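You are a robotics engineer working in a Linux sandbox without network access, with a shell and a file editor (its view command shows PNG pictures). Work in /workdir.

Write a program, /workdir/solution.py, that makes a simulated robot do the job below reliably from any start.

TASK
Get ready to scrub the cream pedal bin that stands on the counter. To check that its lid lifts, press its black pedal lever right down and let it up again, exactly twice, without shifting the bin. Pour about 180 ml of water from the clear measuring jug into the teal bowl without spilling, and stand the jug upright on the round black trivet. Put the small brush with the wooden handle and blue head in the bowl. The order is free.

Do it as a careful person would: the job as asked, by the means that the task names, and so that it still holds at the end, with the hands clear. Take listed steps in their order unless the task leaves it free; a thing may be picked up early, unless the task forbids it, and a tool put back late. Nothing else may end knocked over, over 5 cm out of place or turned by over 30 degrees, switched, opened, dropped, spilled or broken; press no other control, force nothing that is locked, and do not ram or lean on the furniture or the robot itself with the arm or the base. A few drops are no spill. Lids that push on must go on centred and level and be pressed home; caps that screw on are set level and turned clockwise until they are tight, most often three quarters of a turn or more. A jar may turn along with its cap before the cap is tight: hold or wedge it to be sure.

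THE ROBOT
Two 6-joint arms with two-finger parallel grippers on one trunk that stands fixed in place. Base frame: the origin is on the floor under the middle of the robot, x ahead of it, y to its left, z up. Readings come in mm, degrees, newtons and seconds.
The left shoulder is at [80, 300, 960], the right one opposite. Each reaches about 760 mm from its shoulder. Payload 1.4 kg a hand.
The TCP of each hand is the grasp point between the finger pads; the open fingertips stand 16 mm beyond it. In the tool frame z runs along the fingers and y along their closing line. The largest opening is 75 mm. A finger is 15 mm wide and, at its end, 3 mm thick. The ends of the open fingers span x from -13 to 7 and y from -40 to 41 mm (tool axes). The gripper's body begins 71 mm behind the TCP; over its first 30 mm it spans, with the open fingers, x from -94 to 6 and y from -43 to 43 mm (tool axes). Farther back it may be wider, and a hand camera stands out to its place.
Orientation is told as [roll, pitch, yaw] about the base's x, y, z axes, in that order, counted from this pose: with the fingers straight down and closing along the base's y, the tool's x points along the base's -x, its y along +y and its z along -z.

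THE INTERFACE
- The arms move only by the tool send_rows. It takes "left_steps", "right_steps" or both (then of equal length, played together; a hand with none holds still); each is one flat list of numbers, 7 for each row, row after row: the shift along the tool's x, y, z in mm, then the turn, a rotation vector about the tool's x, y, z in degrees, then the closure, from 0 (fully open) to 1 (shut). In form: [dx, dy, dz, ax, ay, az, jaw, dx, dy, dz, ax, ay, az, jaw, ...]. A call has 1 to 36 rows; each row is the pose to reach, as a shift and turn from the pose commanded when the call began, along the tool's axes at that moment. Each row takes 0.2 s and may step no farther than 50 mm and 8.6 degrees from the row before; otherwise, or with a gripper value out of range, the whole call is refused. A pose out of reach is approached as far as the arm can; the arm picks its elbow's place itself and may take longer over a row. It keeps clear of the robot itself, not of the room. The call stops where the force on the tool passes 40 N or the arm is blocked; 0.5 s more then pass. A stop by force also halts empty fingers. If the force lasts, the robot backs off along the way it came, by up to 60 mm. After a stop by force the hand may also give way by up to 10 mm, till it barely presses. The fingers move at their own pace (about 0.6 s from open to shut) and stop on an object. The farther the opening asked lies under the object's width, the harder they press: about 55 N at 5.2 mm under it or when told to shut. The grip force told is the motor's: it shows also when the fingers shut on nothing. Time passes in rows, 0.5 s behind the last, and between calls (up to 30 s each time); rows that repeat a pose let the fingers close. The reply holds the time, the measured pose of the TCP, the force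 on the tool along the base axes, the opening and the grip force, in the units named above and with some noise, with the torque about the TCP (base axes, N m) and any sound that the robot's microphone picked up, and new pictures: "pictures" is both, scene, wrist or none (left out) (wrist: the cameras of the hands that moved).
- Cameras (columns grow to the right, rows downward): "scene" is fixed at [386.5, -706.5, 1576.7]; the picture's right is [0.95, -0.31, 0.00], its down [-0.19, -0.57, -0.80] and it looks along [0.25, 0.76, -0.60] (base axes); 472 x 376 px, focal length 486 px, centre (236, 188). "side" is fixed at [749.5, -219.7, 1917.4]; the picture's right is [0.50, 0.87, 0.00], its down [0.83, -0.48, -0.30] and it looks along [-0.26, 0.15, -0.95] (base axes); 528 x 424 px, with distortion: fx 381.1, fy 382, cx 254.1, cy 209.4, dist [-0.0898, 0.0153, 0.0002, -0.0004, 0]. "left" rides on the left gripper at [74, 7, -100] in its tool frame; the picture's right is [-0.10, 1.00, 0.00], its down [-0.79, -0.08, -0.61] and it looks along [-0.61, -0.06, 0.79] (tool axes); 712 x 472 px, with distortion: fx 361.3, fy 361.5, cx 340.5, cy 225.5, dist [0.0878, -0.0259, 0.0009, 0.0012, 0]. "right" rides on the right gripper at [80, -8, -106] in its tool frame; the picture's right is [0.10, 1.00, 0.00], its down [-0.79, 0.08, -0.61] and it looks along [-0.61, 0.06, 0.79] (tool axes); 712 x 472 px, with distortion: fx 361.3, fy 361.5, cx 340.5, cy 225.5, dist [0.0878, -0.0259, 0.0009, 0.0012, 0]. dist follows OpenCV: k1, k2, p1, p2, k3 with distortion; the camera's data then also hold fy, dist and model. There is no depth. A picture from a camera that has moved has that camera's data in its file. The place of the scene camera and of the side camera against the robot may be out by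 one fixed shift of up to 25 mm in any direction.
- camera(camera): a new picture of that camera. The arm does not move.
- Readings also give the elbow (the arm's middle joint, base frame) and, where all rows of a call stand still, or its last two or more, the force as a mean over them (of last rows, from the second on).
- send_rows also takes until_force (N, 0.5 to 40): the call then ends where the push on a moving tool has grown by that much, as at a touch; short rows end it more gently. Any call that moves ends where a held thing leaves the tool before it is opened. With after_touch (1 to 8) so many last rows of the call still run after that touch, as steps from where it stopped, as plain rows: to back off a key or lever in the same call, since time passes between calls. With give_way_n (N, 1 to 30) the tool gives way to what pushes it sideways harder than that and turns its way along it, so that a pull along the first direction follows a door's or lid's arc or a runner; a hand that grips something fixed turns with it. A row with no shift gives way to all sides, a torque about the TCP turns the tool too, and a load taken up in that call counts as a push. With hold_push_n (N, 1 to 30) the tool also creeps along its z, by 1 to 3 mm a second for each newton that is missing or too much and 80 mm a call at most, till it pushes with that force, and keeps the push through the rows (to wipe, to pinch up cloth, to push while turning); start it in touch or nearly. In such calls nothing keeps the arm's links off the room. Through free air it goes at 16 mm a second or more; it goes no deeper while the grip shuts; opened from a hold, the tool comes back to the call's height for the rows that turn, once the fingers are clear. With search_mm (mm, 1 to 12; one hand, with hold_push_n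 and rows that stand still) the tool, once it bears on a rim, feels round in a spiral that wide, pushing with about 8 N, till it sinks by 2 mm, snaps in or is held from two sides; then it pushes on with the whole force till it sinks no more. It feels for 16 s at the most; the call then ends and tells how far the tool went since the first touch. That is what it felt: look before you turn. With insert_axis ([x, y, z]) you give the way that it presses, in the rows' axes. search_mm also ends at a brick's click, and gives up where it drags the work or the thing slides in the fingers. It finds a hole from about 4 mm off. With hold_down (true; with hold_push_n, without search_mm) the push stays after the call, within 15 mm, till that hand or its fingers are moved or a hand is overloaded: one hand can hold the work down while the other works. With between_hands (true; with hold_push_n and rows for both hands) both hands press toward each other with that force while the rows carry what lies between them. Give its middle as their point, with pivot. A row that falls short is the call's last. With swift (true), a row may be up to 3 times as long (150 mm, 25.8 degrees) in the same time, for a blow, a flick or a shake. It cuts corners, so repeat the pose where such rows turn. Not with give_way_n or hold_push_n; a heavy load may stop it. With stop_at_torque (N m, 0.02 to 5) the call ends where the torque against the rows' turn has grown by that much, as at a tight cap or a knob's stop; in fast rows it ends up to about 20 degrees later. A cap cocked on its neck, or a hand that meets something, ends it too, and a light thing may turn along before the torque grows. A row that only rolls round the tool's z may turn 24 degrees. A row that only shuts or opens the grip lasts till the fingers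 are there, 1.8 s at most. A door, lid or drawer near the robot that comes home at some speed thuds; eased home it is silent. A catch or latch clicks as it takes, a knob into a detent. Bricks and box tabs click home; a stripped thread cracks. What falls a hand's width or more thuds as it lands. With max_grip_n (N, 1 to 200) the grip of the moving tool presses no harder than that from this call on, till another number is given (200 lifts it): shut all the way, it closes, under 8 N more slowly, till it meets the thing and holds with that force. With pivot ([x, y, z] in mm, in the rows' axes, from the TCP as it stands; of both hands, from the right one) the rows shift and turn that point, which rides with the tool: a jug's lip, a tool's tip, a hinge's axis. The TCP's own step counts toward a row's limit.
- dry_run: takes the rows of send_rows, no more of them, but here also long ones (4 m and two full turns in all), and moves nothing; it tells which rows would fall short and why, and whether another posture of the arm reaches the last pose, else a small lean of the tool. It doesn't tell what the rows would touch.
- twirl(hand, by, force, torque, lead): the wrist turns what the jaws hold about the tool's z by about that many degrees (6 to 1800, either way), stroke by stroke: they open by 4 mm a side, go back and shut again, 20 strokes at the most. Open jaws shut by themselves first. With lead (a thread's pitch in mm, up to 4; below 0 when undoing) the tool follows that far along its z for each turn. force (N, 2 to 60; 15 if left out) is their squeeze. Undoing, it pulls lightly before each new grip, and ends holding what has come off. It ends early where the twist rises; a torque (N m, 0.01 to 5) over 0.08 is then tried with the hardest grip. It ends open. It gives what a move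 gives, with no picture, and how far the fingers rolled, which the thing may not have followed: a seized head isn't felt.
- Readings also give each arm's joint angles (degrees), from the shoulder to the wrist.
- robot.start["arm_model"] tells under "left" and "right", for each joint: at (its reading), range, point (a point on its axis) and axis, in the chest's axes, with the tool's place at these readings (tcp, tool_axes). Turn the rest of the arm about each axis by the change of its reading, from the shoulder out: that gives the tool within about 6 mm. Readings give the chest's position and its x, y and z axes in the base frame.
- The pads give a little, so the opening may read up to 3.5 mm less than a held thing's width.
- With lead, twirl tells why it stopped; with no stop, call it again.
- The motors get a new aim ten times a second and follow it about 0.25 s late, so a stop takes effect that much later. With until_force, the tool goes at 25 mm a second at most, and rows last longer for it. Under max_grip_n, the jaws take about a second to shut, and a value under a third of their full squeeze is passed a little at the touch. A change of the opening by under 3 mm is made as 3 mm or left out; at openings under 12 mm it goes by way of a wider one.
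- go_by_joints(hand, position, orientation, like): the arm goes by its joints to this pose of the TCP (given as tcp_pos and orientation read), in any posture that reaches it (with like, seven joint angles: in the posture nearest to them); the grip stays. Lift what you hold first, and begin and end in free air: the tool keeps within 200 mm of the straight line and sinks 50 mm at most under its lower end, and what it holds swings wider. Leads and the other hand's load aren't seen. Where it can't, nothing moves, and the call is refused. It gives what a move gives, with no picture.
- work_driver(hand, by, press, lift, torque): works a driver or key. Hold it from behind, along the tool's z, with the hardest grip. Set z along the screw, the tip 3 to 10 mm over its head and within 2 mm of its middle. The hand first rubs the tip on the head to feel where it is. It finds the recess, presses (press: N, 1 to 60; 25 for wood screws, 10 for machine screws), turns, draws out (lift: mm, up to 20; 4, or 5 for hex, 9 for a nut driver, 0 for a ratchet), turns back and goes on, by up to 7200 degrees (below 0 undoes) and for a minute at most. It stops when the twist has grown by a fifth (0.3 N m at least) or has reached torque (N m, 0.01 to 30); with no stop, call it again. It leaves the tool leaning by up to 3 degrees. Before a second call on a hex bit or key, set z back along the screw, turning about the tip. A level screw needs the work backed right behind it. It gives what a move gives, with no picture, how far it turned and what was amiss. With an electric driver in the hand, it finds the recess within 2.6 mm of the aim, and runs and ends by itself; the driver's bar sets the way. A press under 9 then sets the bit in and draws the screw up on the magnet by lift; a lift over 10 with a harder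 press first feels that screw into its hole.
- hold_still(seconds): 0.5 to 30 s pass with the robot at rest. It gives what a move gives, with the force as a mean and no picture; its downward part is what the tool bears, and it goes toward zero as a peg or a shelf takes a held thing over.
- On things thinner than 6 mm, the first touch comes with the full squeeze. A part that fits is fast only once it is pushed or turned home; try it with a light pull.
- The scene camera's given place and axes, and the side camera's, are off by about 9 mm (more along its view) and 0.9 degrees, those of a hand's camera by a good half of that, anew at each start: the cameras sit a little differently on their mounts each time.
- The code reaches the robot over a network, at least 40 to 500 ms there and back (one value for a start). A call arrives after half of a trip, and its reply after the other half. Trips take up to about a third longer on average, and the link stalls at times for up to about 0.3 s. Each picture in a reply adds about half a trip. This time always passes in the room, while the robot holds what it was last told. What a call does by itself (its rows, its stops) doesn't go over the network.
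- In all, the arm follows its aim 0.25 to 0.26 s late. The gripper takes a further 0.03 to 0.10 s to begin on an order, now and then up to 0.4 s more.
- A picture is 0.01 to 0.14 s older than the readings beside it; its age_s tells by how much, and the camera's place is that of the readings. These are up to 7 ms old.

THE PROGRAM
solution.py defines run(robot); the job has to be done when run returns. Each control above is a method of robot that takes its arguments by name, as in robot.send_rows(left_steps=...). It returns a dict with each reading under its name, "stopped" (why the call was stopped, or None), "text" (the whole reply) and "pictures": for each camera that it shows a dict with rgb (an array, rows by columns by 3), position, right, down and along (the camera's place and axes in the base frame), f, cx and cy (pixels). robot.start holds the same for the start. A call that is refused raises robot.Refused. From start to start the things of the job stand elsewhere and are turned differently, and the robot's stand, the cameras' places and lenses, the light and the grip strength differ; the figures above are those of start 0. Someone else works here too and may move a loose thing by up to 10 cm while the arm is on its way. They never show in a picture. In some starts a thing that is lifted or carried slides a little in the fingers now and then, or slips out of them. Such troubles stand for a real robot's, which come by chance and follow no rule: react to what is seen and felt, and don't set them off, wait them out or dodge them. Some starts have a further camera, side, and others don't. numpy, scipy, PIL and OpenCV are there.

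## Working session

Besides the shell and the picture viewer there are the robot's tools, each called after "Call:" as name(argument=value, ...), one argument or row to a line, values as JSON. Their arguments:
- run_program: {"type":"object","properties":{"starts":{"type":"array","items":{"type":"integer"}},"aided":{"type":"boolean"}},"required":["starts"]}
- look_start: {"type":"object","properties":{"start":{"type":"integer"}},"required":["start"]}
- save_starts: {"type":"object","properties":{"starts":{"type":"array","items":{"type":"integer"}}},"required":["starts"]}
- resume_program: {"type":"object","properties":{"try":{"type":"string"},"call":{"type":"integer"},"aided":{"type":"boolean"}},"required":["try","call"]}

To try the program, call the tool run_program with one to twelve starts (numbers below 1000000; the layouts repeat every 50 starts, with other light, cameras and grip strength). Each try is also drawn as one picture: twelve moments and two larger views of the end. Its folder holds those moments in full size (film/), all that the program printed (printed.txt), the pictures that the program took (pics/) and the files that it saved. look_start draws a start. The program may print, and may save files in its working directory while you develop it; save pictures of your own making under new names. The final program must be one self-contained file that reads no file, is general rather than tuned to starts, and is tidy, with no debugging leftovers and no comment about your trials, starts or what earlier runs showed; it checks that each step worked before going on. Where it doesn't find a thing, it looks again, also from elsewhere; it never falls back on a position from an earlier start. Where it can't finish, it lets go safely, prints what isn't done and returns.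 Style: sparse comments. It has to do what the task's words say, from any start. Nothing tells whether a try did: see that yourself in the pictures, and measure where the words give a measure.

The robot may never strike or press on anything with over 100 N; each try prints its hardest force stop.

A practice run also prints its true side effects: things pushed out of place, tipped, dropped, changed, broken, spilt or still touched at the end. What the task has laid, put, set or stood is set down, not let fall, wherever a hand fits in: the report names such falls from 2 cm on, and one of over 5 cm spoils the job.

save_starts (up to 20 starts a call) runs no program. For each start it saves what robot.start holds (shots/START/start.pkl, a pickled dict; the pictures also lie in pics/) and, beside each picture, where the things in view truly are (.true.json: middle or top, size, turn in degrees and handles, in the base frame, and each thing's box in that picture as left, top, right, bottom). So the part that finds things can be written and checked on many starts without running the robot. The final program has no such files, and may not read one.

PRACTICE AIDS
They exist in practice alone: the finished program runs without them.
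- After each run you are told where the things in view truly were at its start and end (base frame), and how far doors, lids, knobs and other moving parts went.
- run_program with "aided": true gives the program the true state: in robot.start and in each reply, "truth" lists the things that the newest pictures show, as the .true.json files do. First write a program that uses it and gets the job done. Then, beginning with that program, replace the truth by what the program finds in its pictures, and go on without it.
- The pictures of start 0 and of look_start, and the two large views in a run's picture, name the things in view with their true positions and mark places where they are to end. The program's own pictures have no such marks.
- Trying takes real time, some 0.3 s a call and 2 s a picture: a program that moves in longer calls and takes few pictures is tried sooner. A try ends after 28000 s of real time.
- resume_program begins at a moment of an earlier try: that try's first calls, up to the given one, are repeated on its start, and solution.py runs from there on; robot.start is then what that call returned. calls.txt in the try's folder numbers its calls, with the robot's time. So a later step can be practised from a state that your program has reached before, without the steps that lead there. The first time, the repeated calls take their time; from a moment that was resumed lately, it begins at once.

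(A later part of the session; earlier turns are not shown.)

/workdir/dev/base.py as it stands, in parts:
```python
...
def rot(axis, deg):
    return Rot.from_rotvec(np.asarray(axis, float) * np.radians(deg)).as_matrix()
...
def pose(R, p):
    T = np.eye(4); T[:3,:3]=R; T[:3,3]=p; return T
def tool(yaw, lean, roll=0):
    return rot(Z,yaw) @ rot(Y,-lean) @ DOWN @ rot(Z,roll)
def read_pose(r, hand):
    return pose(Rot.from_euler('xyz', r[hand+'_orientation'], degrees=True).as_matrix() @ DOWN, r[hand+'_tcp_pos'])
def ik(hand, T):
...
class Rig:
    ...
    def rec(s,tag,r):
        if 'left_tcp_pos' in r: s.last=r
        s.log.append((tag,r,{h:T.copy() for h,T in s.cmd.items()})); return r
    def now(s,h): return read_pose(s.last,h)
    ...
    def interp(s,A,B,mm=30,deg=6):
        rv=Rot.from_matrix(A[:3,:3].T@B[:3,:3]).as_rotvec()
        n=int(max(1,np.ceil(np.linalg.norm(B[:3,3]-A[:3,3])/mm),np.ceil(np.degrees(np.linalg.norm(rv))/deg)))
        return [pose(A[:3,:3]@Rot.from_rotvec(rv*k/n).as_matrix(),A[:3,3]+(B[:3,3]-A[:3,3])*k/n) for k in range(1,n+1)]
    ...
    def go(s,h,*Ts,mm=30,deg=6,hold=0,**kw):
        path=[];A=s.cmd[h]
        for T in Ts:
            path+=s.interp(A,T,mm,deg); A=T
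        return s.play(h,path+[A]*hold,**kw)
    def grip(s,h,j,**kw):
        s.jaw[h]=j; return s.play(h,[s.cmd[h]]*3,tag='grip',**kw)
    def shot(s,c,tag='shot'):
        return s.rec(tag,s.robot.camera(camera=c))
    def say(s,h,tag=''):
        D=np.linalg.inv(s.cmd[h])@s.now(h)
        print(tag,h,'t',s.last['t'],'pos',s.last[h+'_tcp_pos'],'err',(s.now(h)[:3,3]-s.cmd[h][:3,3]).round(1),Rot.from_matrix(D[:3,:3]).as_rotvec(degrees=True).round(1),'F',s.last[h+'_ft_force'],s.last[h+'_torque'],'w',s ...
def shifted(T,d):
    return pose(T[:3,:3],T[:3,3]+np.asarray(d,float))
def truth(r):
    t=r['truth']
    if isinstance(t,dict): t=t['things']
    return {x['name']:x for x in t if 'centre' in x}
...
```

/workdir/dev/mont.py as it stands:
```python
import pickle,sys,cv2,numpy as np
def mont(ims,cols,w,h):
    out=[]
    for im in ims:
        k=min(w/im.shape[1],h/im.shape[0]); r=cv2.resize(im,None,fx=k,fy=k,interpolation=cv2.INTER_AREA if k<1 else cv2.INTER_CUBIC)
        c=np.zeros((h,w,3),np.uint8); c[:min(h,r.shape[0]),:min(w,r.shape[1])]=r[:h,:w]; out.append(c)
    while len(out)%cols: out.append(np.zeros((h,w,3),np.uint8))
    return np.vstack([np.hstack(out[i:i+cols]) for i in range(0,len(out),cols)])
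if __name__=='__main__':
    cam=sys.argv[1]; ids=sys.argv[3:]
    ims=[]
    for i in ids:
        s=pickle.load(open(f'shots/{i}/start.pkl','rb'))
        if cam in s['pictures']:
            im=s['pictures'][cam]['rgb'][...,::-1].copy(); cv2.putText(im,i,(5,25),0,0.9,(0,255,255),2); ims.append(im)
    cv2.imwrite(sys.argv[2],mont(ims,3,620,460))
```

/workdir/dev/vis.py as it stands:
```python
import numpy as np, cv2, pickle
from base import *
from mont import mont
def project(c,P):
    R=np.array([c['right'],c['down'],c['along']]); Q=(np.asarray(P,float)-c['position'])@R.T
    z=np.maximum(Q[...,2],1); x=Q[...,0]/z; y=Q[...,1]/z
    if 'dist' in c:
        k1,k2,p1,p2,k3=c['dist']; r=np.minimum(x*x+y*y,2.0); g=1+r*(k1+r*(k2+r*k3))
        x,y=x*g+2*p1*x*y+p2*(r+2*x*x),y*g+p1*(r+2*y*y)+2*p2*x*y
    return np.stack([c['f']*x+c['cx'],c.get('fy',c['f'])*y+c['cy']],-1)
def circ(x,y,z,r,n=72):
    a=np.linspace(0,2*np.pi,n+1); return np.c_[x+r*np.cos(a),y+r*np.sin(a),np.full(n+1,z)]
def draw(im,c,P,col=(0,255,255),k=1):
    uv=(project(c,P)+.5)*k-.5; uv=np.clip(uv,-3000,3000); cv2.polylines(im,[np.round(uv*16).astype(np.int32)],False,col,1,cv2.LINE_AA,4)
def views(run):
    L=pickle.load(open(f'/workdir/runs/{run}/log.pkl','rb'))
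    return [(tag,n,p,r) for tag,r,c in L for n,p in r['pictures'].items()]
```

Call:
run_program(
  starts=[0],
  aided=true,
)

```text
start 0: the program ran to its end; ended at 25 s after 11 calls; force stops 0; side effects: none; picture: runs/005_start0/film.png
truly, at the start (base frame, mm): pedal middle [570.0, 200.0, 954.0], turned to -0.0 degrees (shut 0.0, open 6.0); measuring jug middle [743.0, -224.0, 987.0], turned -96.0 degrees; teal bowl middle [630.0, -20.0, 949.0], turned -90.0 degrees; trivet top [560.0, -240.0, 933.0], turned -90.0 degrees; pastry brush middle [550.0, -98.0, 921.0], turned 0.0 degrees; trivet middle [560.0, -240.0, 924.0], turned -90.0 degrees; pedal bin middle [720.0, 200.0, 1087.0], turned -90.0 degrees; mushroom gills middle [571.0, -574.0, 940.0], turned -90.0 degrees; mushroom gills middle [563.0, -584.0, 940.0], turned -90.0 degrees; mushroom gills middle [590.0, -571.0, 940.0], turned -90.0 degrees; mushroom gills middle [562.0, -606.0, 940.0], turned -90.0 degrees; mushroom gills middle [609.0, -574.0, 940.0], turned -90.0 degrees; back right burner knob middle [574.0, 670.0, 848.0], turned to 0.0 degrees (shut 0.0, open 190.0); top kitchen unit drawer middle [788.0, 194.0, 790.0], slid to 0.0 (shut 0.0, open 635.0); portobello mushroom middle [590.0, -600.0, 933.0], turned -90.0 degrees; mushroom gills middle [566.0, -622.0, 940.0], turned -90.0 degrees
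truly, at the end (base frame, mm): pedal middle [570.0, 200.0, 954.0], turned to -0.0 degrees (shut 0.0, open 6.0); measuring jug middle [743.0, -224.0, 987.0], turned -96.0 degrees; teal bowl middle [630.0, -20.0, 949.0], turned -90.0 degrees; trivet top [560.0, -240.0, 933.0], turned -90.0 degrees; pastry brush middle [550.0, -98.0, 921.0], turned 0.0 degrees; trivet middle [560.0, -240.0, 924.0], turned -90.0 degrees; pedal bin middle [720.0, 200.0, 1087.0], turned -90.0 degrees; mushroom gills middle [590.0, -571.0, 940.0], turned -90.0 degrees; mushroom gills middle [571.0, -574.0, 940.0], turned -90.0 degrees; pedal bin lid middle [719.0, 200.0, 1278.0], turned to -0.0 degrees (shut 0.0, open 94.0); mushroom gills middle [609.0, -574.0, 940.0], turned -90.0 degrees; mushroom gills middle [563.0, -584.0, 940.0], turned -90.0 degrees; mushroom gills middle [617.0, -584.0, 940.0], turned -90.0 degrees; mushroom stem middle [590.0, -600.0, 951.0], turned -90.0 degrees; mushroom gills middle [562.0, -606.0, 940.0], turned -90.0 degrees; portobello mushroom middle [590.0, -600.0, 933.0], turned -90.0 degrees
truly, parts that move: pedal turns from 0 (shut) to 6 (open) degrees: -0 at the start, -0 to -0 on the way, -0 at the end; back right burner knob turns from 0 (shut) to 190 (open) degrees: 0 at the start, 0 to 0 on the way, 0 at the end; top kitchen unit drawer slides from 0 (shut) to 635 (open) mm: 0 at the start, 0 to 0 on the way, 0 at the end; left pot cupboard door turns from 0 (shut) to 108 (open) degrees: 0 at the start, 0 to 0 on the way, 0 at the end; pedal bin lid turns from 0 (shut) to 94 (open) degrees: -0 at the start, -0 to -0 on the way, -0 at the end
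```

```bash
cd /workdir/dev; rm ../view/a.png; python3 - <<'E'
from vis import *
V=[v for v in views('005_start0') if v[0]=='shot']; ims=[]
for k,(tag,n,p,r) in enumerate(V):
    T=read_pose(r,'right'); s=2.5
    zz,aa=np.meshgrid(np.arange(-280,40,1/s),np.arange(-150,110,1/s))
    P=np.stack([aa,np.full_like(aa,38),zz],-1) if k==0 else np.stack([np.full_like(aa,-5),aa,zz],-1)
    uv=project(p,P@T[:3,:3].T+T[:3,3]).astype(np.float32)
    im=cv2.remap(p['rgb'][...,::-1].copy(),uv[...,0],uv[...,1],cv2.INTER_CUBIC); im=(255*(im/255)**0.6).astype(np.uint8)
    for z in range(-280,40,20):
        cv2.putText(im,str(z),(int((z+280)*s)-12,12),0,0.4,(0,255,255))
        for a in range(-140,110,20): cv2.circle(im,(int((z+280)*s),int((a+150)*s)),1 if (a or z) else 4,(0,255,255),-1); cv2.putText(im,str(a),(0,int((a+150)*s)),0,0.4,(0,255,255))
    ims.append(im)
cv2.imwrite('../view/a.png',mont(ims,2,800,650))
E
```

```text
Traceback (most recent call last):
  File "<stdin>", line 4, in <module>
  File "/workdir/dev/base.py", line 13, in read_pose
    return pose(Rot.from_euler('xyz', r[hand+'_orientation'], degrees=True).as_matrix() @ DOWN, r[hand+'_tcp_pos'])
                                      ~^^^^^^^^^^^^^^^^^^^^^
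KeyError: 'right_orientation'
```

View /workdir/view/a.png

```text
The path /workdir/view/a.png does not exist. Please provide a valid path.
```

```bash
cd /workdir/dev; python3 - <<'E'
s=open('vis.py').read()
s=s[:s.index("    return [(tag")]+"""    out=[]
    for tag,r,c in L:
        if 'left_tcp_pos' in r: last=r
        out+=[(tag,n,p,dict(last,truth=r.get('truth'))) for n,p in r['pictures'].items()]
    return out
"""
open('vis.py','w').write(s)
from vis import *
V=[v for v in views('005_start0') if v[0]=='shot']; ims=[]
for k,(tag,n,p,r) in enumerate(V):
    T=read_pose(r,'right'); s=2.5
    zz,aa=np.meshgrid(np.arange(-280,40,1/s),np.arange(-150,110,1/s))
    P=np.stack([aa,np.full_like(aa,38),zz],-1) if k==0 else np.stack([np.full_like(aa,-5),aa,zz],-1)
    uv=project(p,P@T[:3,:3].T+T[:3,3]).astype(np.float32)
    im=cv2.remap(p['rgb'][...,::-1].copy(),uv[...,0],uv[...,1],cv2.INTER_CUBIC); im=(255*(im/255)**0.6).astype(np.uint8)
    for z in range(-280,40,20):
        cv2.putText(im,str(z),(int((z+280)*s)-12,12),0,0.4,(0,255,255))
        for a in range(-140,110,20): cv2.circle(im,(int((z+280)*s),int((a+150)*s)),1 if (a or z) else 4,(0,255,255),-1); cv2.putText(im,str(a),(0,int((a+150)*s)),0,0.4,(0,255,255))
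    ims.append(im)
cv2.imwrite('../view/a.png',mont(ims,2,800,650))
E
```

```text
(no output)
```

View /workdir/view/a.png

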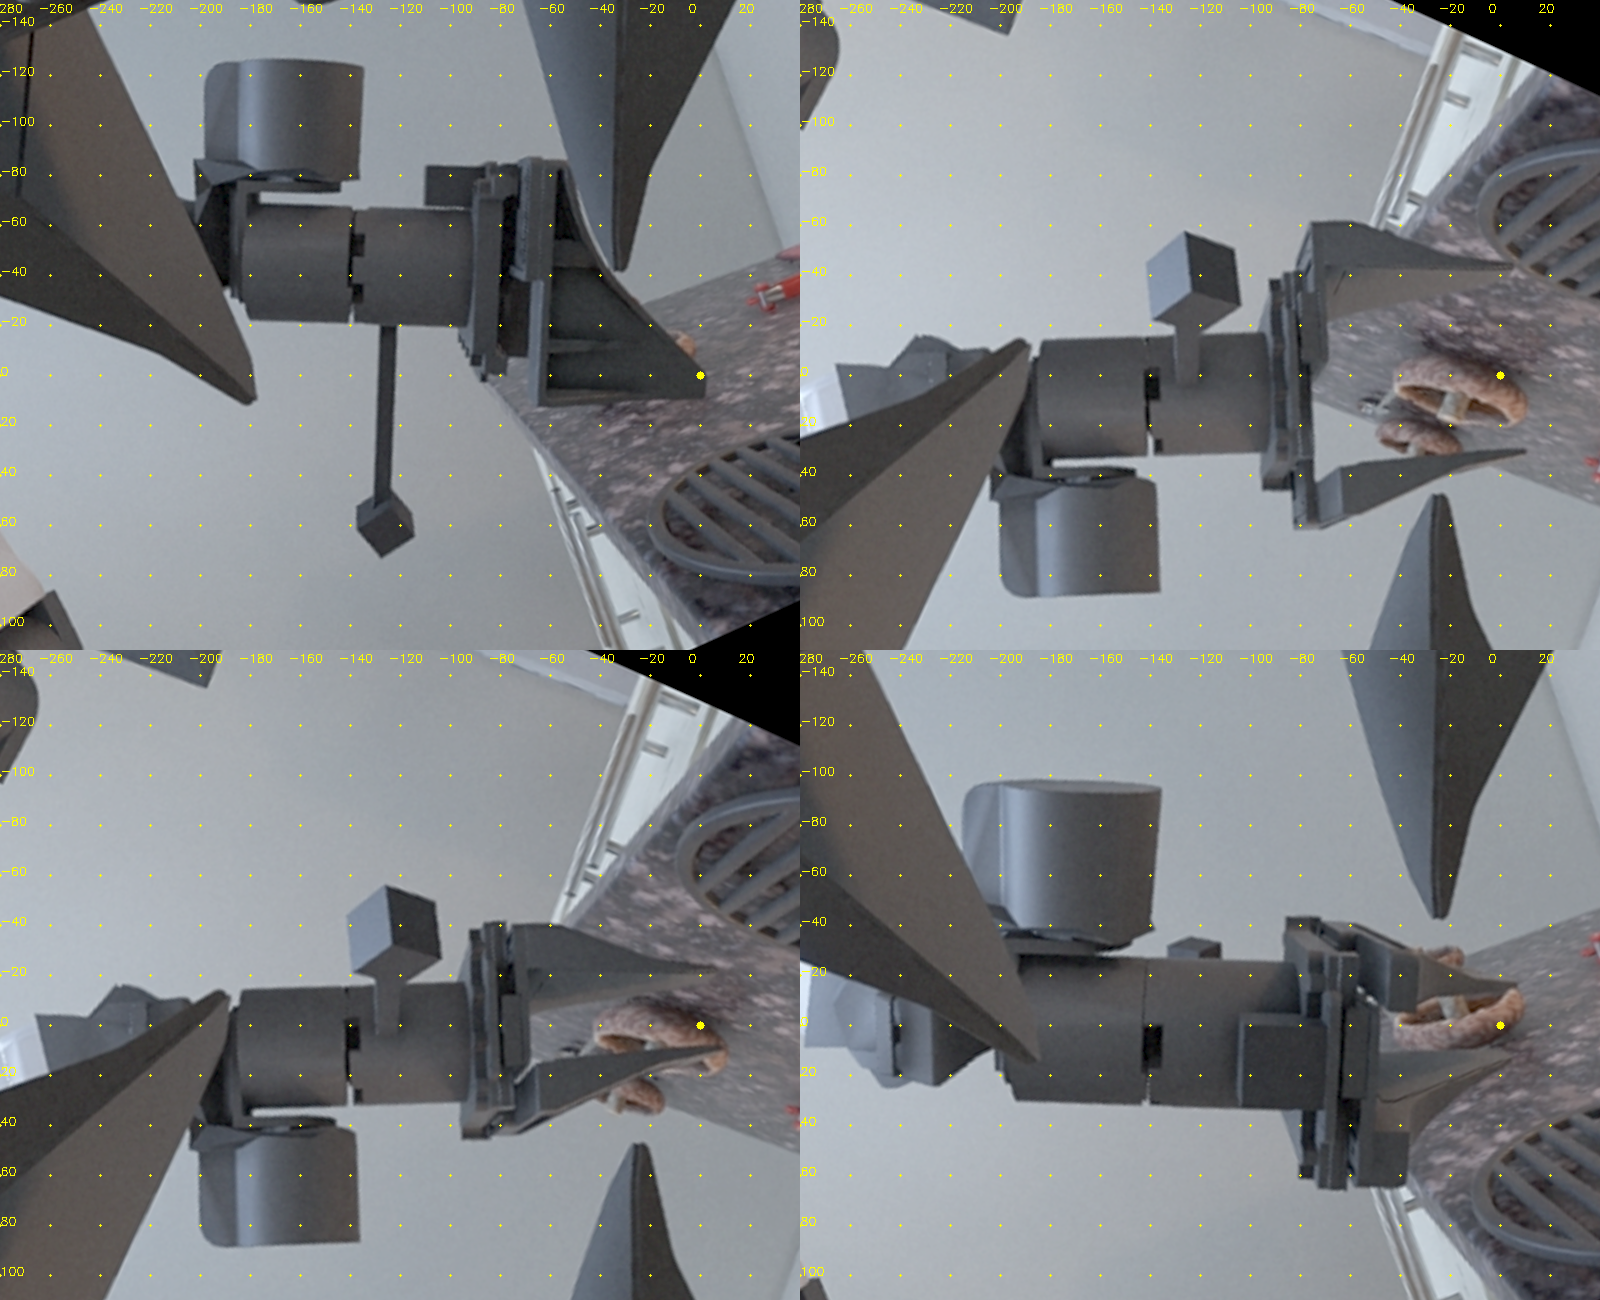

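```bash
cd /workdir; cat > dev/e4.py <<'E'
def jug_at(xy,z,az): return pose(rot(Z,az),[xy[0],xy[1],z])
LIP=np.array([70,0,145.])
def pour(B,az,th):
    R=rot(Z,az)@rot(Y,th); u=rot(Z,az)@X
    back=np.interp(th,[0,50,90],[45,18,12]); z=np.interp(th,[0,30,50,62,80,95],[1140,1085,1040,1018,1003,1003])
    lip=np.r_[B[:2]-back*u[:2],z]
    return pose(R,lip-R@LIP)
def main(g):
    t=truth(g.last); J=t['measuring jug']; H=np.array(J['handles'][0]); B=np.array(t['teal bowl']['centre']); V=np.array(t['trivet']['centre'])
    for h in('left','right'):
        T=g.cmd[h]
        g.go(h,pose(T[:3,:3],[T[0,3]-10,T[1,3],max(T[2,3],970)]),pose(tool(0,25),[290,np.sign(T[1,3])*300,1100]))
    def jug(tag):
        r=g.shot('side',tag); g.say('right',tag); j=truth(r)['measuring jug']; print('    ',{k:v for k,v in j.items() if k not in('name','size')})
        return r
    az=J['yaw']+180; u=rot(Z,az)@X; TJ=jug_at(np.array(J['centre'])+16.5*u,915,az)
    yaw=(J['yaw']+180)%180-90; f=rot(Z,yaw)@X
    G=pose(tool(yaw,68,3),np.r_[H[:2]-7*f[:2],996])
    g.go('left',pose(tool(-35,36),[B[0]-120,B[1]+90,1070]),hold=2); g.shot('left','empty')
    g.jaw['right']=0.53
    g.go('right',shifted(G,-100*f+50*Z),shifted(G,-50*f),hold=2)
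    def settle(h,T,n=3):
        for i in range(n):
            e=T[:3,3]-g.now(h)[:3,3]
            if np.linalg.norm(e)<1.5: break
            g.go(h,shifted(g.cmd[h],e),hold=1); g.say(h,'settle')
    settle('right',shifted(G,-50*f)); g.shot('right','pre')
    g.go('right',shifted(g.cmd['right'],50*f),mm=8); settle('right',G); g.shot('right','at'); jug('at')
    g.grip('right',1); g.shot('right','gripped'); jug('gripped')
    K=np.linalg.inv(TJ)@g.cmd['right']
    g.go('right',shifted(g.cmd['right'],60*Z-25*f),mm=8,hold=2); g.shot('right','lifted'); jug('lifted')
    az=100
    g.go('right',pour(B,az,0)@K,mm=15,deg=4); jug('over')
    g.go('right',*[pour(B,az,a)@K for a in range(5,56,5)],mm=15,deg=3)
    for a in [55,58,61,64,67,70,73,76,79]:
        print(ik('right',pour(B,az,a)@K))
        g.go('right',pour(B,az,a)@K,mm=15,deg=0.5,hold=3); g.shot('left',f'flow{a}'); g.rec('hold',g.robot.hold_still(seconds=4)); g.shot('left',f'p{a}'); g.shot('right',f'p{a}'); r=jug(f'p{a}')
    print(truth(r)['teal bowl']); g.shot('scene')
    g.go('right',*[pour(B,az,a)@K for a in range(75,-1,-5)],mm=15,deg=3); jug('up'); g.shot('left','full'); g.shot('right','up')
    g.go('right',jug_at(V,980,95)@K,jug_at(V,955,95)@K,mm=15,hold=2); jug('above')
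    for i in range(8):
        g.go('right',shifted(g.cmd['right'],-4*Z),hold=2); jug('down')
    g.grip('right',0.53); jug('open'); g.shot('right','open')
    g.go('right',shifted(g.cmd['right'],-60*X+10*Z),mm=10); jug('back'); g.shot('right','back')
E
cat dev/base.py dev/e4.py > solution.py
```

```text
(no output)
```

Call:
run_program(
  starts=[0],
  aided=true,
)

```text
start 0: the program ran to its end; ended at 134 s after 105 calls; force stops 0; side effects: none; picture: runs/006_start0/film.png
truly, at the start (base frame, mm): pedal middle [570.0, 200.0, 954.0], turned to -0.0 degrees (shut 0.0, open 6.0); measuring jug middle [743.0, -224.0, 987.0], turned -96.0 degrees; teal bowl middle [630.0, -20.0, 949.0], turned -90.0 degrees; trivet top [560.0, -240.0, 933.0], turned -90.0 degrees; pastry brush middle [550.0, -98.0, 921.0], turned 0.0 degrees; trivet middle [560.0, -240.0, 924.0], turned -90.0 degrees; pedal bin middle [720.0, 200.0, 1087.0], turned -90.0 degrees; mushroom gills middle [571.0, -574.0, 940.0], turned -90.0 degrees; mushroom gills middle [563.0, -584.0, 940.0], turned -90.0 degrees; mushroom gills middle [590.0, -571.0, 940.0], turned -90.0 degrees; mushroom gills middle [562.0, -606.0, 940.0], turned -90.0 degrees; mushroom gills middle [609.0, -574.0, 940.0], turned -90.0 degrees; back right burner knob middle [574.0, 670.0, 848.0], turned to 0.0 degrees (shut 0.0, open 190.0); top kitchen unit drawer middle [788.0, 194.0, 790.0], slid to 0.0 (shut 0.0, open 635.0); portobello mushroom middle [590.0, -600.0, 933.0], turned -90.0 degrees; mushroom gills middle [566.0, -622.0, 940.0], turned -90.0 degrees
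truly, at the end (base frame, mm): pedal middle [570.0, 200.0, 954.0], turned to -0.0 degrees (shut 0.0, open 6.0); measuring jug middle [567.0, -258.0, 1005.0], turned -85.0 degrees; teal bowl middle [630.0, -19.0, 949.0], turned -90.0 degrees; trivet top [557.0, -240.0, 933.0], turned -89.0 degrees; pastry brush middle [553.0, -91.0, 921.0], turned -7.0 degrees; trivet middle [557.0, -240.0, 924.0], turned -89.0 degrees; mushroom gills middle [571.0, -574.0, 940.0], turned -90.0 degrees; mushroom gills middle [590.0, -571.0, 940.0], turned -90.0 degrees; pedal bin middle [720.0, 200.0, 1087.0], turned -90.0 degrees; mushroom gills middle [563.0, -584.0, 940.0], turned -90.0 degrees; mushroom gills middle [609.0, -574.0, 940.0], turned -90.0 degrees; mushroom gills middle [562.0, -606.0, 940.0], turned -90.0 degrees; mushroom stem middle [590.0, -600.0, 951.0], turned -90.0 degrees; mushroom gills middle [617.0, -584.0, 940.0], turned -90.0 degrees; portobello mushroom middle [590.0, -600.0, 933.0], turned -90.0 degrees; mushroom gills middle [566.0, -622.0, 940.0], turned -90.0 degrees
truly, parts that move: pedal turns from 0 (shut) to 6 (open) degrees: -0 at the start, -0 to -0 on the way, -0 at the end; back right burner knob turns from 0 (shut) to 190 (open) degrees: 0 at the start, 0 to 0 on the way, 0 at the end; top kitchen unit drawer slides from 0 (shut) to 635 (open) mm: 0 at the start, 0 to 0 on the way, 0 at the end; left pot cupboard door turns from 0 (shut) to 108 (open) degrees: 0 at the start, 0 to 0 on the way, 0 at the end; pedal bin lid turns from 0 (shut) to 94 (open) degrees: -0 at the start, -0 to -0 on the way, -0 at the end
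 'tilt': 3, 'foot_top_z': [931.0, 1085.0], 'handles': [[566.0, -340.0, 1018.0]]}
down right t 119.9 pos [561.5, -339.5, 1018.5] err [-2.  -0.8 -3.5] [ 0.3  1.7 -0.3] F [1.0, -1.1, 1.3] [-0.05, 0.09, -0.03] w 9.4 54.8
     {'centre': [560.0, -260.0, 1008.0], 'yaw': -86.0, 'tilt': 2, 'foot_top_z': [931.0, 1085.0], 'handles': [[567.0, -340.0, 1018.0]]}
down right t 121.4 pos [562.2, -339.1, 1017.9] err [-1.3 -0.4 -0.1] [ 0.2  0.9 -0.3] F [0.6, 0.1, 1.8] [0.02, 0.1, 0.02] w 9.4 54.1
     {'centre': [561.0, -259.0, 1008.0], 'yaw': -85.0, 'tilt': 2, 'foot_top_z': [932.0, 1083.0], 'handles': [[568.0, -339.0, 1017.0]]}
down right t 122.9 pos [562.6, -338.8, 1017.0] err [-0.9 -0.1  3. ] [ 0.   0.2 -0. ] F [1.8, 0.0, 2.9] [0.03, 0.11, 0.0] w 9.4 54.8
     {'centre': [562.0, -259.0, 1007.0], 'yaw': -85.0, 'tilt': 2, 'foot_top_z': [932.0, 1082.0], 'handles': [[568.0, -339.0, 1017.0]]}
down right t 124.5 pos [563.0, -338.2, 1016.3] err [-0.5  0.5  6.3] [-0.  -0.1  0.2] F [-0.9, -0.1, 2.5] [0.09, 0.18, 0.03] w 9.4 55.2
     {'centre': [562.0, -259.0, 1007.0], 'yaw': -85.0, 'tilt': 1, 'foot_top_z': [932.0, 1082.0], 'handles': [[569.0, -338.0, 1016.0]]}
down right t 126.0 pos [563.9, -337.9, 1016.0] err [ 0.4  0.8 10. ] [-0.2 -0.7  0.1] F [-0.4, 0.2, 2.2] [0.12, 0.2, 0.04] w 9.4 54.8
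     {'centre': [563.0, -258.0, 1007.0], 'yaw': -85.0, 'tilt': 2, 'foot_top_z': [932.0, 1083.0], 'handles': [[569.0, -338.0, 1016.0]]}
down right t 127.6 pos [564.5, -337.4, 1015.8] err [ 1.   1.3 13.8] [-0.4 -1.3  0.3] F [-0.4, 0.5, 3.9] [0.14, 0.28, 0.05] w 9.4 54.7
     {'centre': [564.0, -257.0, 1007.0], 'yaw': -85.0, 'tilt': 2, 'foot_top_z': [932.0, 1083.0], 'handles': [[570.0, -337.0, 1016.0]]}
down right t 129.2 pos [566.0, -336.8, 1015.0] err [ 2.5  1.9 17. ] [-0.5 -2.   0.5] F [-0.3, -0.1, 4.6] [0.24, 0.35, 0.08] w 9.4 54.9
     {'centre': [565.0, -257.0, 1008.0], 'yaw': -85.0, 'tilt': 2, 'foot_top_z': [932.0, 1083.0], 'handles': [[572.0, -337.0, 1016.0]]}
open right t 130.9 pos [564.1, -338.3, 1006.0] err [0.6 0.4 8. ] [-0.  -1.   0.2] F [-0.4, -0.1, 1.3] [0.03, 0.03, 0.0] w 35.3 0.0
     {'centre': [567.0, -258.0, 1005.0], 'yaw': -85.0, 'tilt': 0, 'foot_top_z': [933.0, 1078.0], 'handles': [[575.0, -338.0, 1013.0]]}
back right t 133.5 pos [506.2, -338.8, 1008.4] err [ 2.7 -0.1  0.4] [ 0.3 -0.5  0.2] F [4.5, 0.3, 0.1] [-0.01, -0.04, -0.06] w 35.3 0.0
     {'centre': [567.0, -258.0, 1005.0], 'yaw': -85.0, 'tilt': 0, 'foot_top_z': [933.0, 1078.0], 'handles': [[575.0, -338.0, 1013.0]]}
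```

```bash
cd /workdir; grep -v array runs/006_start0/printed.txt | grep -v np.float | head -42 | sed "s/'//g; s/foot_top_z//; s/centre//; s/handles//; s/, / /g" ; cd dev; python3 - <<'E'
from vis import *
V=views('006_start0'); ims=[]
for t,c in [('at','right'),('lifted','right'),('p70','right'),('empty','left'),('flow61','left'),('flow67','left'),('p67','left'),('p73','left'),('full','left')]:
    im=[v for v in V if v[0]==t and v[1]==c][0][2]['rgb'][::-1,::-1,::-1].copy(); cv2.putText(im,t,(5,20),0,0.6,(0,255,255),2); ims.append(im)
cv2.imwrite('../view/a.png',mont(ims,3,660,438))
E
```

```text
settle right t 13.4 pos [680.0 -298.1 998.9] err [-2.7  0.4  2.2] [-0.1 -0.2  0.1] F [-6.5 0.1 -1.3] [0.0 -0.03 -0.01] w 35.0 0.1
settle right t 14.4 pos [680.4 -298.4 1000.0] err [-0.6  0.   6.2] [-0.  -0.5  0.1] F [0.0 0.3 2.0] [-0.04 0.02 -0.07] w 35.0 0.1
settle right t 15.5 pos [678.4 -297.1 992.5] err [-0.5  1.   2.7] [-0.1 -0.1  0. ] F [-1.4 -0.4 0.6] [-0.02 0.02 -0.02] w 35.0 0.1
settle right t 19.1 pos [728.2 -303.5 996.5] err [-1.1  1.7  6.5] [-0.  -0.6  0.2] F [-7.3 0.5 -1.0] [0.05 -0.07 -0.04] w 35.0 0.0
at right t 19.1 pos [728.2 -303.5 996.5] err [-1.1  1.7  6.5] [-0.  -0.6  0.2] F [-7.3 0.5 -1.0] [0.05 -0.07 -0.04] w 35.0 0.0
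     {: [743.0 -224.0 987.0] yaw: -96.0 tilt: 0 : [915.0 1060.0] : [[735.0 -304.0 995.0]]}
gripped right t 21.0 pos [728.9 -302.5 997.8] err [-0.4  2.7  7.8] [-0.2 -0.9  1.1] F [-4.3 0.8 -0.3] [0.23 0.1 -0.01] w 9.4 54.7
     {: [743.0 -224.0 988.0] yaw: -95.0 tilt: 0 : [915.0 1061.0] : [[735.0 -304.0 996.0]]}
lifted right t 24.4 pos [700.6 -304.4 1009.9] err [ -3.9  -1.9 -40.1] [ 0.7  5.1 -1.1] F [5.8 -0.1 -2.8] [-0.17 -0.18 0.01] w 9.4 55.3
     {: [713.0 -228.0 994.0] yaw: -95.0 tilt: 7 : [910.0 1077.0] : [[707.0 -308.0 1005.0]]}
over right t 26.8 pos [655.2 -241.5 1023.3] err [ -6.8 -10.2 -46.7] [ 2.2  7.3 -1. ] F [3.0 0.3 -3.4] [-0.32 -0.09 -0.03] w 9.4 55.4
     {: [649.0 -167.0 1006.0] yaw: -82.0 tilt: 9 : [921.0 1092.0] : [[661.0 -246.0 1019.0]]}
p55 right t 38.5 pos [652.2 -195.5 1110.6] err [ -2.5  -5.9 -18.2] [-2.3  2.9 -1.1] F [0.4 -1.2 -1.4] [-0.03 0.12 0.04] w 9.4 55.2
     {: [651.0 -158.0 1035.0] yaw: -74.0 tilt: 58 : [920.0 1150.0] : [[662.0 -194.0 1107.0]]}
p58 right t 46.8 pos [651.7 -189.6 1115.3] err [ -2.   -5.7 -16. ] [-2.1  2.3 -1. ] F [-0.4 -1.5 -0.2] [0.02 0.14 0.1] w 9.4 55.5
     {: [652.0 -156.0 1038.0] yaw: -74.0 tilt: 61 : [924.0 1152.0] : [[661.0 -187.0 1112.0]]}
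p61 right t 55.0 pos [650.1 -183.6 1120.0] err [ -2.5  -5.8 -13.4] [-2.1  2.  -0.8] F [-0.4 -1.0 -0.6] [0.02 0.13 0.08] w 9.4 55.2
     {: [651.0 -153.0 1041.0] yaw: -74.0 tilt: 64 : [929.0 1153.0] : [[660.0 -181.0 1116.0]]}
p64 right t 63.3 pos [648.9 -176.5 1124.7] err [ -2.6  -5.2 -12.5] [-2.   1.5 -0.9] F [-4.4 -3.5 -3.5] [0.04 0.07 0.05] w 9.4 55.3
     {: [651.0 -150.0 1045.0] yaw: -73.0 tilt: 67 : [934.0 1155.0] : [[659.0 -173.0 1121.0]]}
p67 right t 71.5 pos [647.0 -168.9 1129.2] err [ -3.3  -4.4 -12.5] [-2.4  1.4 -1. ] F [-5.1 -3.0 -2.7] [-0.01 0.09 0.03] w 9.4 54.3
     {: [650.0 -145.0 1048.0] yaw: -71.0 tilt: 70 : [939.0 1156.0] : [[658.0 -165.0 1126.0]]}
p70 right t 79.8 pos [647.3 -161.1 1133.1] err [ -1.7  -3.9 -12.8] [-2.4  1.2 -0.9] F [-3.8 -3.1 -1.6] [0.01 0.08 0.05] w 9.4 55.4
     {: [651.0 -141.0 1050.0] yaw: -70.0 tilt: 73 : [944.0 1157.0] : [[658.0 -157.0 1129.0]]}
p73 right t 88.3 pos [646.5 -152.8 1137.0] err [ -1.2  -3.1 -12.6] [-2.4  0.9 -1.2] F [-3.0 -1.6 -2.4] [0.01 0.11 0.05] w 9.4 54.6
     {: [652.0 -137.0 1053.0] yaw: -67.0 tilt: 76 : [949.0 1157.0] : [[658.0 -148.0 1133.0]]}
p76 right t 96.4 pos [645.2 -144.0 1140.1] err [ -1.1  -2.2 -12.9] [-2.4  0.8 -1.2] F [-5.2 -3.0 -4.2] [0.0 0.03 0.05] w 9.4 55.6
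     {: [651.0 -132.0 1056.0] yaw: -64.0 tilt: 79 : [954.0 1157.0] : [[657.0 -139.0 1136.0]]}
p79 right t 104.6 pos [644.5 -135.6 1142.9] err [ -0.3  -1.9 -13.1] [-2.2  0.6 -1. ] F [-4.2 -3.5 -2.6] [0.06 0.0 0.04] w 9.4 54.9
     {: [652.0 -127.0 1058.0] yaw: -60.0 tilt: 82 : [960.0 1156.0] : [[656.0 -130.0 1138.0]]}
{name: teal bowl : [630.0 -19.0 949.0] size: [158.0 156.0 67.0] yaw: -91.0 tilt: 0 : [915.0 982.0]}
up right t 112.6 pos [658.7 -235.9 1049.0] err [ -3.3  -4.6 -21. ] [ 1.2  3.5 -1.1] F [8.7 0.5 2.3] [-0.22 0.11 0.09] w 9.4 54.2
     {: [652.0 -160.0 1034.0] yaw: -81.0 tilt: 5 : [953.0 1115.0] : [[665.0 -239.0 1046.0]]}
above right t 116.8 pos [560.0 -339.4 1019.5] err [ -3.5  -0.7 -10.5] [ 0.4  2.7 -0.1] F [3.5 -0.4 -0.1] [-0.13 0.08 0.0] w 9.4 55.2
     {: [559.0 -260.0 1008.0] yaw: -86.0 tilt: 3 : [931.0 1086.0] : [[565.0 -340.0 1018.0]]}
down right t 118.3 pos [561.0 -339.6 1019.0] err [-2.5 -0.9 -7. ] [ 0.4  2.1 -0.3] F [2.3 0.9 0.6] [-0.09 0.11 -0.02] w 9.4 55.1
     {: [560.0 -260.0 1008.0] yaw: -86.0 tilt: 3 : [931.0 1085.0] : [[566.0 -340.0 1018.0]]}
down right t 119.9 pos [561.5 -339.5 1018.5] err [-2.  -0.8 -3.5] [ 0.3  1.7 -0.3] F [1.0 -1.1 1.3] [-0.05 0.09 -0.03] w 9.4 54.8
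     {: [560.0 -260.0 1008.0] yaw: -86.0 tilt: 2 : [931.0 1085.0] : [[567.0 -340.0 1018.0]]}
down right t 121.4 pos [562.2 -339.1 1017.9] err [-1.3 -0.4 -0.1] [ 0.2  0.9 -0.3] F [0.6 0.1 1.8] [0.02 0.1 0.02] w 9.4 54.1
     {: [561.0 -259.0 1008.0] yaw: -85.0 tilt: 2 : [932.0 1083.0] : [[568.0 -339.0 1017.0]]}
down right t 122.9 pos [562.6 -338.8 1017.0] err [-0.9 -0.1  3. ] [ 0.   0.2 -0. ] F [1.8 0.0 2.9] [0.03 0.11 0.0] w 9.4 54.8
```

View /workdir/view/a.png

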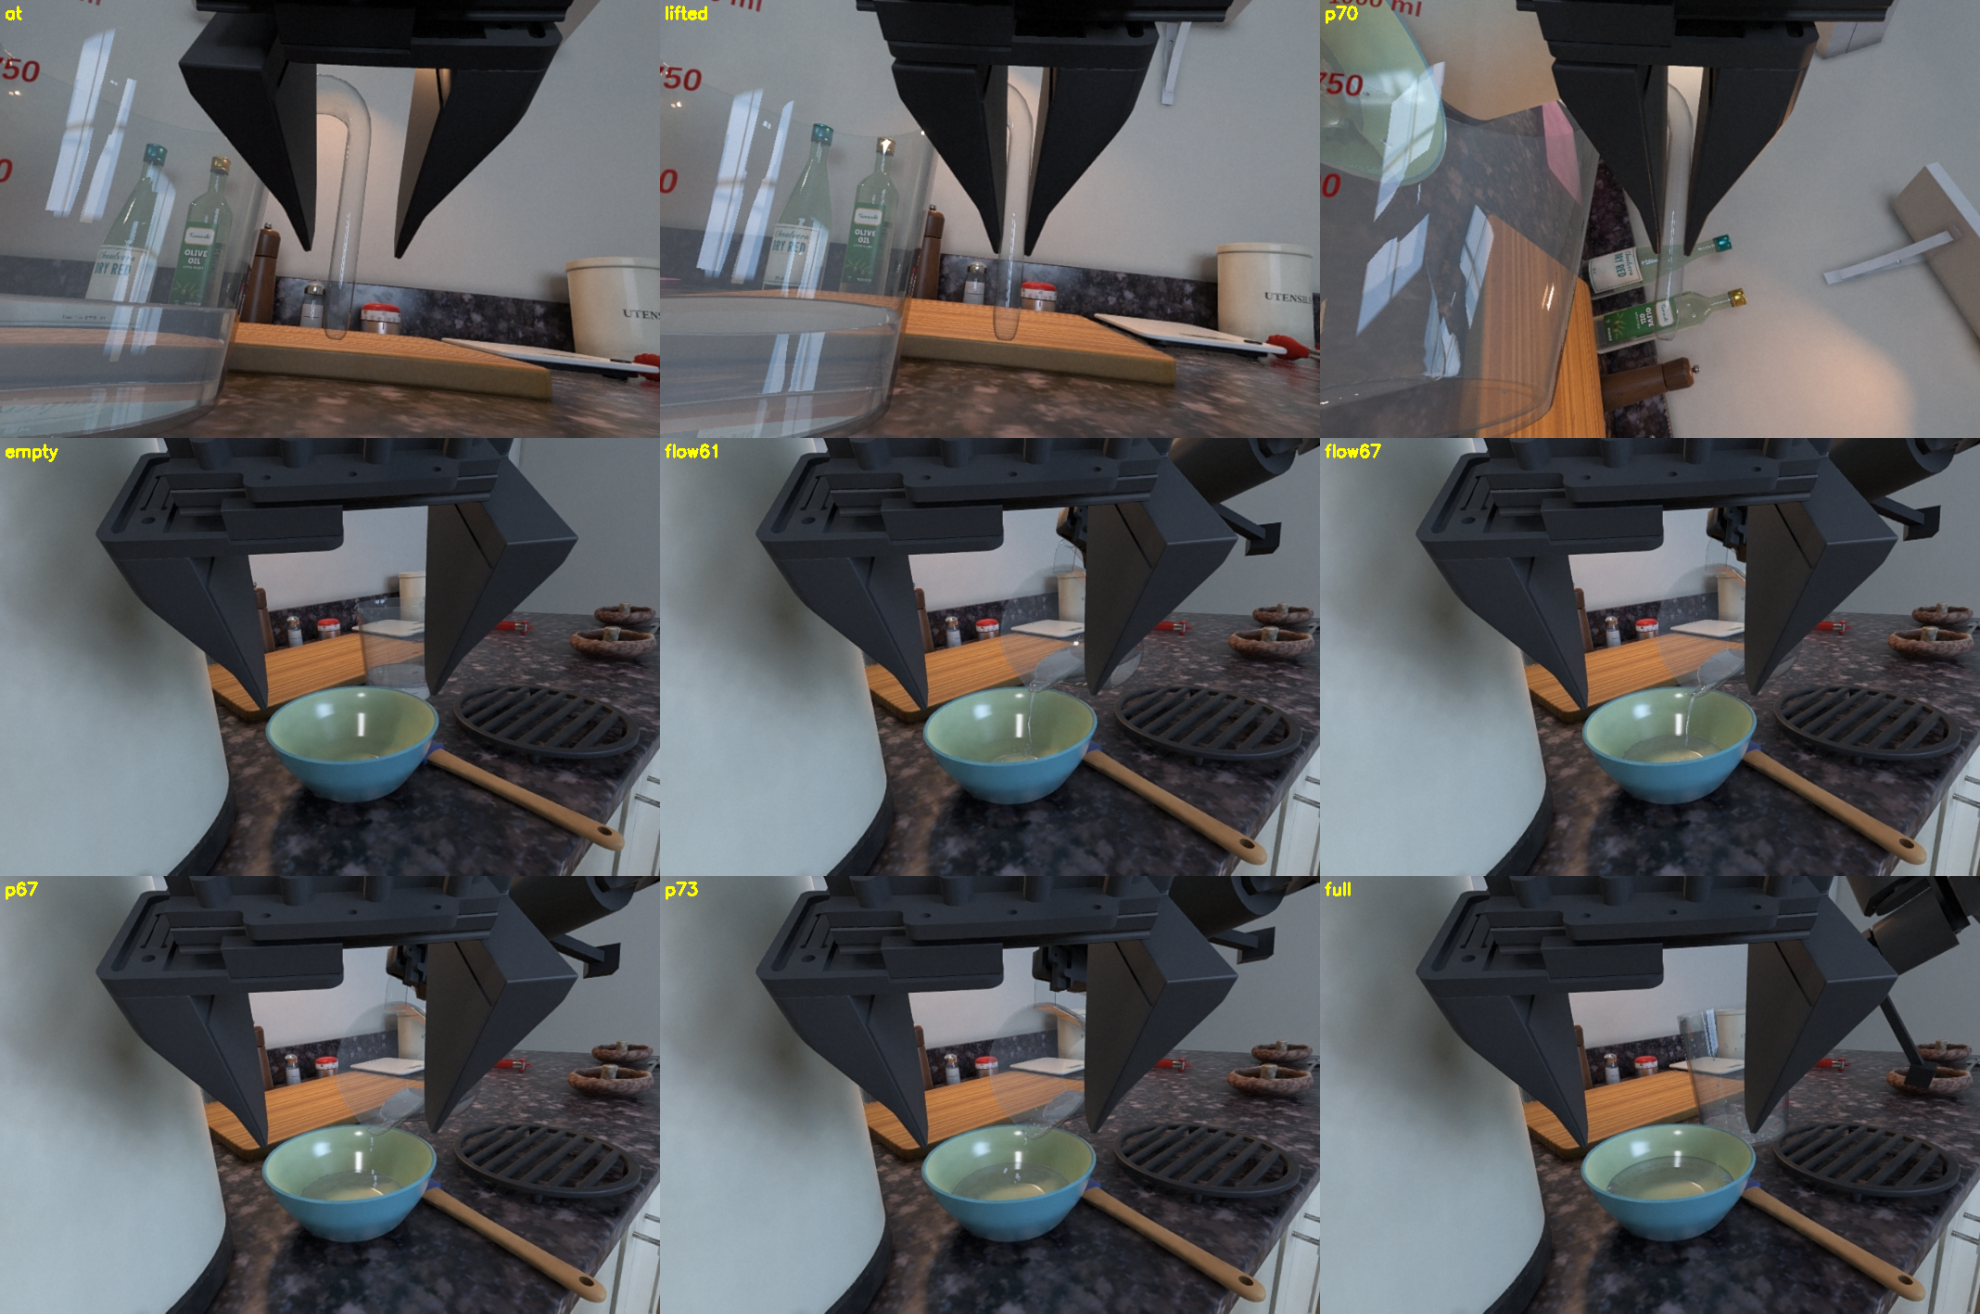

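```bash
cd /workdir/dev; cat > kin.py <<'E'
from base import *
def fk(hand,q):
    """tool pose, axes, points"""
    p=np.array([60,300 if hand=='left' else -300,960.]); R=rot(Z,q[0]); A=[Z];P=[p]
    p=p+20*R[:,0]; A.append(R[:,1]);P.append(p); R=R@rot(Y,q[1])
    p=p+264*R[:,2]; A.append(R[:,1]);P.append(p); R=R@rot(Y,q[2]-13.76)
    p=p+252.2*R[:,2]; A.append(R[:,1]);P.append(p); R=R@rot(Y,q[3]+13.76)
    p=p+74*R[:,2]; A.append(-R[:,0]);P.append(p); R=R@rot(X,-q[4])
    A.append(R[:,2]);P.append(p); R=R@rot(Z,q[5])
    return pose(R,p+166.4*R[:,2]+43.8*R[:,0]),np.array(A),np.array(P)
def joints(r,h):
    a=r[h+'_joint angles']; s=1 if h=='right' else -1
    return np.array([s*a[0],a[1],a[3],a[4],s*(90-a[5]),s*a[6]])
E
python3 - <<'E'
from kin import *
np.set_printoptions(precision=2,suppress=True,linewidth=200)
for run in ['006_start0','004_start5','004_start8']:
  for h in ['right','left']:
    L=pickle.load(open(f'../runs/{run}/log.pkl','rb')); D=[];Tq=[];E=[]
    for tag,r,c in L[1:]:
        if 'left_tcp_pos' not in r: continue
        q=ik(h,read_pose(r,h))[0]; qc=ik(h,c[h])[0]; T,A,P=fk(h,q)
        tau=(np.cross(A,T[:3,3]-P)@r[h+'_ft_force'])/1000+A@r[h+'_torque']
        D.append(q-qc);Tq.append(tau);E.append(joints(r,h)-q)
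        if run=='006_start0' and h=='right' and len(D)<26: print(tag,D[-1],tau,q.round())
    D=np.array(D);Tq=np.array(Tq)
    print(run,h,'ikerr',np.mean(E,0),np.std(E,0))
    print('   K',np.array([np.polyfit(np.radians(D[:,j]),Tq[:,j],1)[0] for j in range(6)]),'corr',np.array([np.corrcoef(D[:,j],Tq[:,j])[0,1] for j in range(6)]),'range',D.min(0),D.max(0))
E
```

```text
move [ 0.02  0.   -0.    0.   -0.    0.02] [-0.04 -0.02  0.2   0.24 -0.03 -0.02] [  0.   8. 118.  53.  -0.  -0.]
move [ 0.13  0.69 -0.27  0.08 -0.19 -0.24] [-0.28 -0.21 -1.33 -1.   -0.2  -0.14] [  0. -15.  90.  80.  -0.  -0.]
move [ 0.01  0.54 -0.35  0.1  -0.08 -0.27] [-0.04  0.12 -0.07 -0.19 -0.04 -0.04] [  0. -15.  90.  80.  -0.  -0.]
move [ 0.03 -0.8   1.    0.31  0.09  0.04] [0.76 0.19 1.44 0.94 0.11 0.04] [ 2. 33. 83. -3. -7.  6.]
move [ 0.02 -0.81  0.96 -0.37  0.06  0.05] [ 0.06  0.5   1.73  1.08 -0.05 -0.03] [ 2. 34. 82. -3. -7.  6.]
move [ 0.01 -0.62 -0.01  0.11 -0.04  0.07] [ 0.12 -1.18 -0.89 -0.39 -0.04  0.  ] [ 2. 34. 82. -4. -7.  6.]
move [ 0.09 -0.3  -0.06  0.26  0.    0.06] [-0.26 -0.38  0.01  0.08 -0.11 -0.04] [ 2. 34. 83. -5. -7.  6.]
move [ 0.17 -0.87  0.68 -0.45 -0.09  0.18] [-0.07  0.74  2.87  2.12 -0.11 -0.05] [ 1. 46. 63.  3. -7.  6.]
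move [ 0.17 -0.83  0.5  -0.3  -0.18  0.22] [ 0.27  0.31  1.46  1.07 -0.01  0.05] [ 1. 46. 62.  3. -6.  6.]
grip [ 0.16 -0.84  0.45 -0.51 -0.02  1.08] [0.51 0.13 0.86 0.71 0.17 0.22] [ 1. 46. 62.  3. -6.  7.]
move [-0.08  2.4   0.97  1.83 -0.19 -0.49] [-0.03  1.85  0.21 -0.5  -0.   -0.11] [ 1. 42. 62. 14. -7.  5.]
move [-0.28  2.55  0.94  3.86 -1.87 -1.58] [-0.03  2.09  0.95  0.11 -0.21 -0.28] [ 5. 32. 73. 14.  3. -0.]
move [-0.49  0.63  0.08  3.41 -0.02  0.71] [-1.31  1.03  1.82  1.1  -0.54  0.11] [ 20.  31.  69.   8. -28. -46.]
move [-0.46  0.6   0.15  3.29 -0.12  0.68] [-0.79  0.97  0.72  0.34 -0.05  0.02] [ 20.  31.  70.   8. -28. -47.]
hold [-0.45  0.61  0.11  3.32 -0.13  0.68] [-0.71  0.92  0.74  0.39 -0.08 -0.04] [ 20.  31.  70.   8. -28. -47.]
move [-0.49  0.37  0.37  2.76  0.06  0.66] [-1.14  0.22  0.3   0.24 -0.2  -0.04] [ 21.  31.  70.   6. -30. -50.]
hold [-0.48  0.38  0.35  2.77  0.05  0.67] [-0.74  0.1   0.28  0.24 -0.14 -0.06] [ 21.  31.  70.   6. -30. -50.]
move [-0.5   0.01  0.52  2.75  0.14  0.81] [-0.5   0.48  0.68  0.43 -0.13  0.03] [ 22.  31.  70.   5. -32. -52.]
hold [-0.48  0.05  0.43  2.8   0.12  0.82] [-0.46  0.33  0.42  0.28 -0.07 -0.02] [ 22.  31.  70.   5. -32. -52.]
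move [-0.44 -0.26  1.03  2.1   0.23  0.66] [-1.33  0.86  1.79  1.02 -0.65  0.11] [ 23.  31.  71.   3. -33. -56.]
hold [-0.44 -0.25  1.04  2.09  0.3   0.54] [-1.47  1.15  1.9   1.07 -0.64  0.1 ] [ 23.  31.  71.   3. -33. -56.]
move [-0.44 -0.49  1.14  2.57  0.56  0.88] [-0.7   0.53  1.73  1.06 -0.69  0.09] [ 25.  31.  70.   2. -34. -59.]
hold [-0.36 -0.39  0.94  2.71  0.37  0.84] [-1.06  0.62  1.58  0.96 -0.67  0.04] [ 25.  31.  70.   2. -35. -59.]
move [-0.41 -0.15  0.55  2.95  0.53  1.14] [-0.99  0.57  1.42  0.84 -0.63  0.06] [ 26.  32.  69.   1. -36. -62.]
hold [-0.37 -0.09  0.54  2.81  0.43  0.99] [-1.24  0.15  0.99  0.64 -0.63  0.01] [ 26.  32.  69.   1. -36. -62.]
006_start0 right ikerr [ 0.    0.03 -0.07  0.04  0.   -0.  ] [0.04 0.05 0.06 0.08 0.05 0.04]
   K [111.96  35.23  85.9    4.91 -12.59   7.28] corr [ 0.77  0.55  0.78  0.16 -0.34  0.77] range [-0.5  -1.1  -1.02 -0.96 -1.87 -1.58] [0.17 2.55 1.14 3.86 0.61 1.14]
006_start0 left ikerr [ 0.01  0.1  -0.2   0.1  -0.01  0.01] [0.04 0.11 0.21 0.12 0.05 0.05]
   K [-63.47 -71.62  26.57 -25.1   17.01  -0.96] corr [-0.36 -0.62  0.35 -0.18  0.53 -0.06] range [-0.22 -0.17 -1.59 -0.39 -0.22 -0.28] [0.08 0.56 0.6  0.66 0.5  0.26]
004_start5 right ikerr [ 0.    0.02 -0.04 -0.02  0.   -0.02] [0.04 0.05 0.08 0.08 0.05 0.04]
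   K [ 26.12 -31.27 123.85 -92.1   -6.33   9.62] corr [ 0.56 -0.43  0.81 -0.62 -0.38  0.74] range [-0.38 -1.1  -0.41 -1.01 -0.73 -0.59] [0.76 0.75 1.17 0.72 0.67 0.69]
004_start5 left ikerr [-0.03  0.02 -0.04 -0.    0.01 -0.03] [0.04 0.04 0.06 0.05 0.03 0.04]
   K [-9.74  0.9  90.74 -0.77  6.42  4.75] corr [-0.13  0.02  0.67 -0.01  0.22  0.37] range [-0.1  -0.93 -0.85 -0.56 -0.63 -0.4 ] [0.76 0.98 0.97 0.76 0.54 0.67]
004_start8 right ikerr [ 0.01  0.03 -0.02 -0.01 -0.02  0.02] [0.05 0.04 0.06 0.06 0.04 0.05]
   K [ 12.24 -11.01  84.49  29.81  -5.17   6.69] corr [ 0.24 -0.16  0.58  0.3  -0.26  0.59] range [-0.41 -0.86 -0.84 -0.71 -0.65 -0.65] [0.82 1.03 1.21 0.85 0.59 1.01]
004_start8 left ikerr [ 0.02  0.04 -0.02 -0.03  0.    0.05] [0.05 0.04 0.06 0.06 0.03 0.06]
   K [ 19.92 -11.09  70.8  -16.75  -7.85   9.32] corr [ 0.27 -0.19  0.77 -0.24 -0.2   0.55] range [-0.42 -0.89 -1.12 -0.84 -0.64 -0.83] [0.49 0.65 1.06 0.93 0.71 0.65]
```

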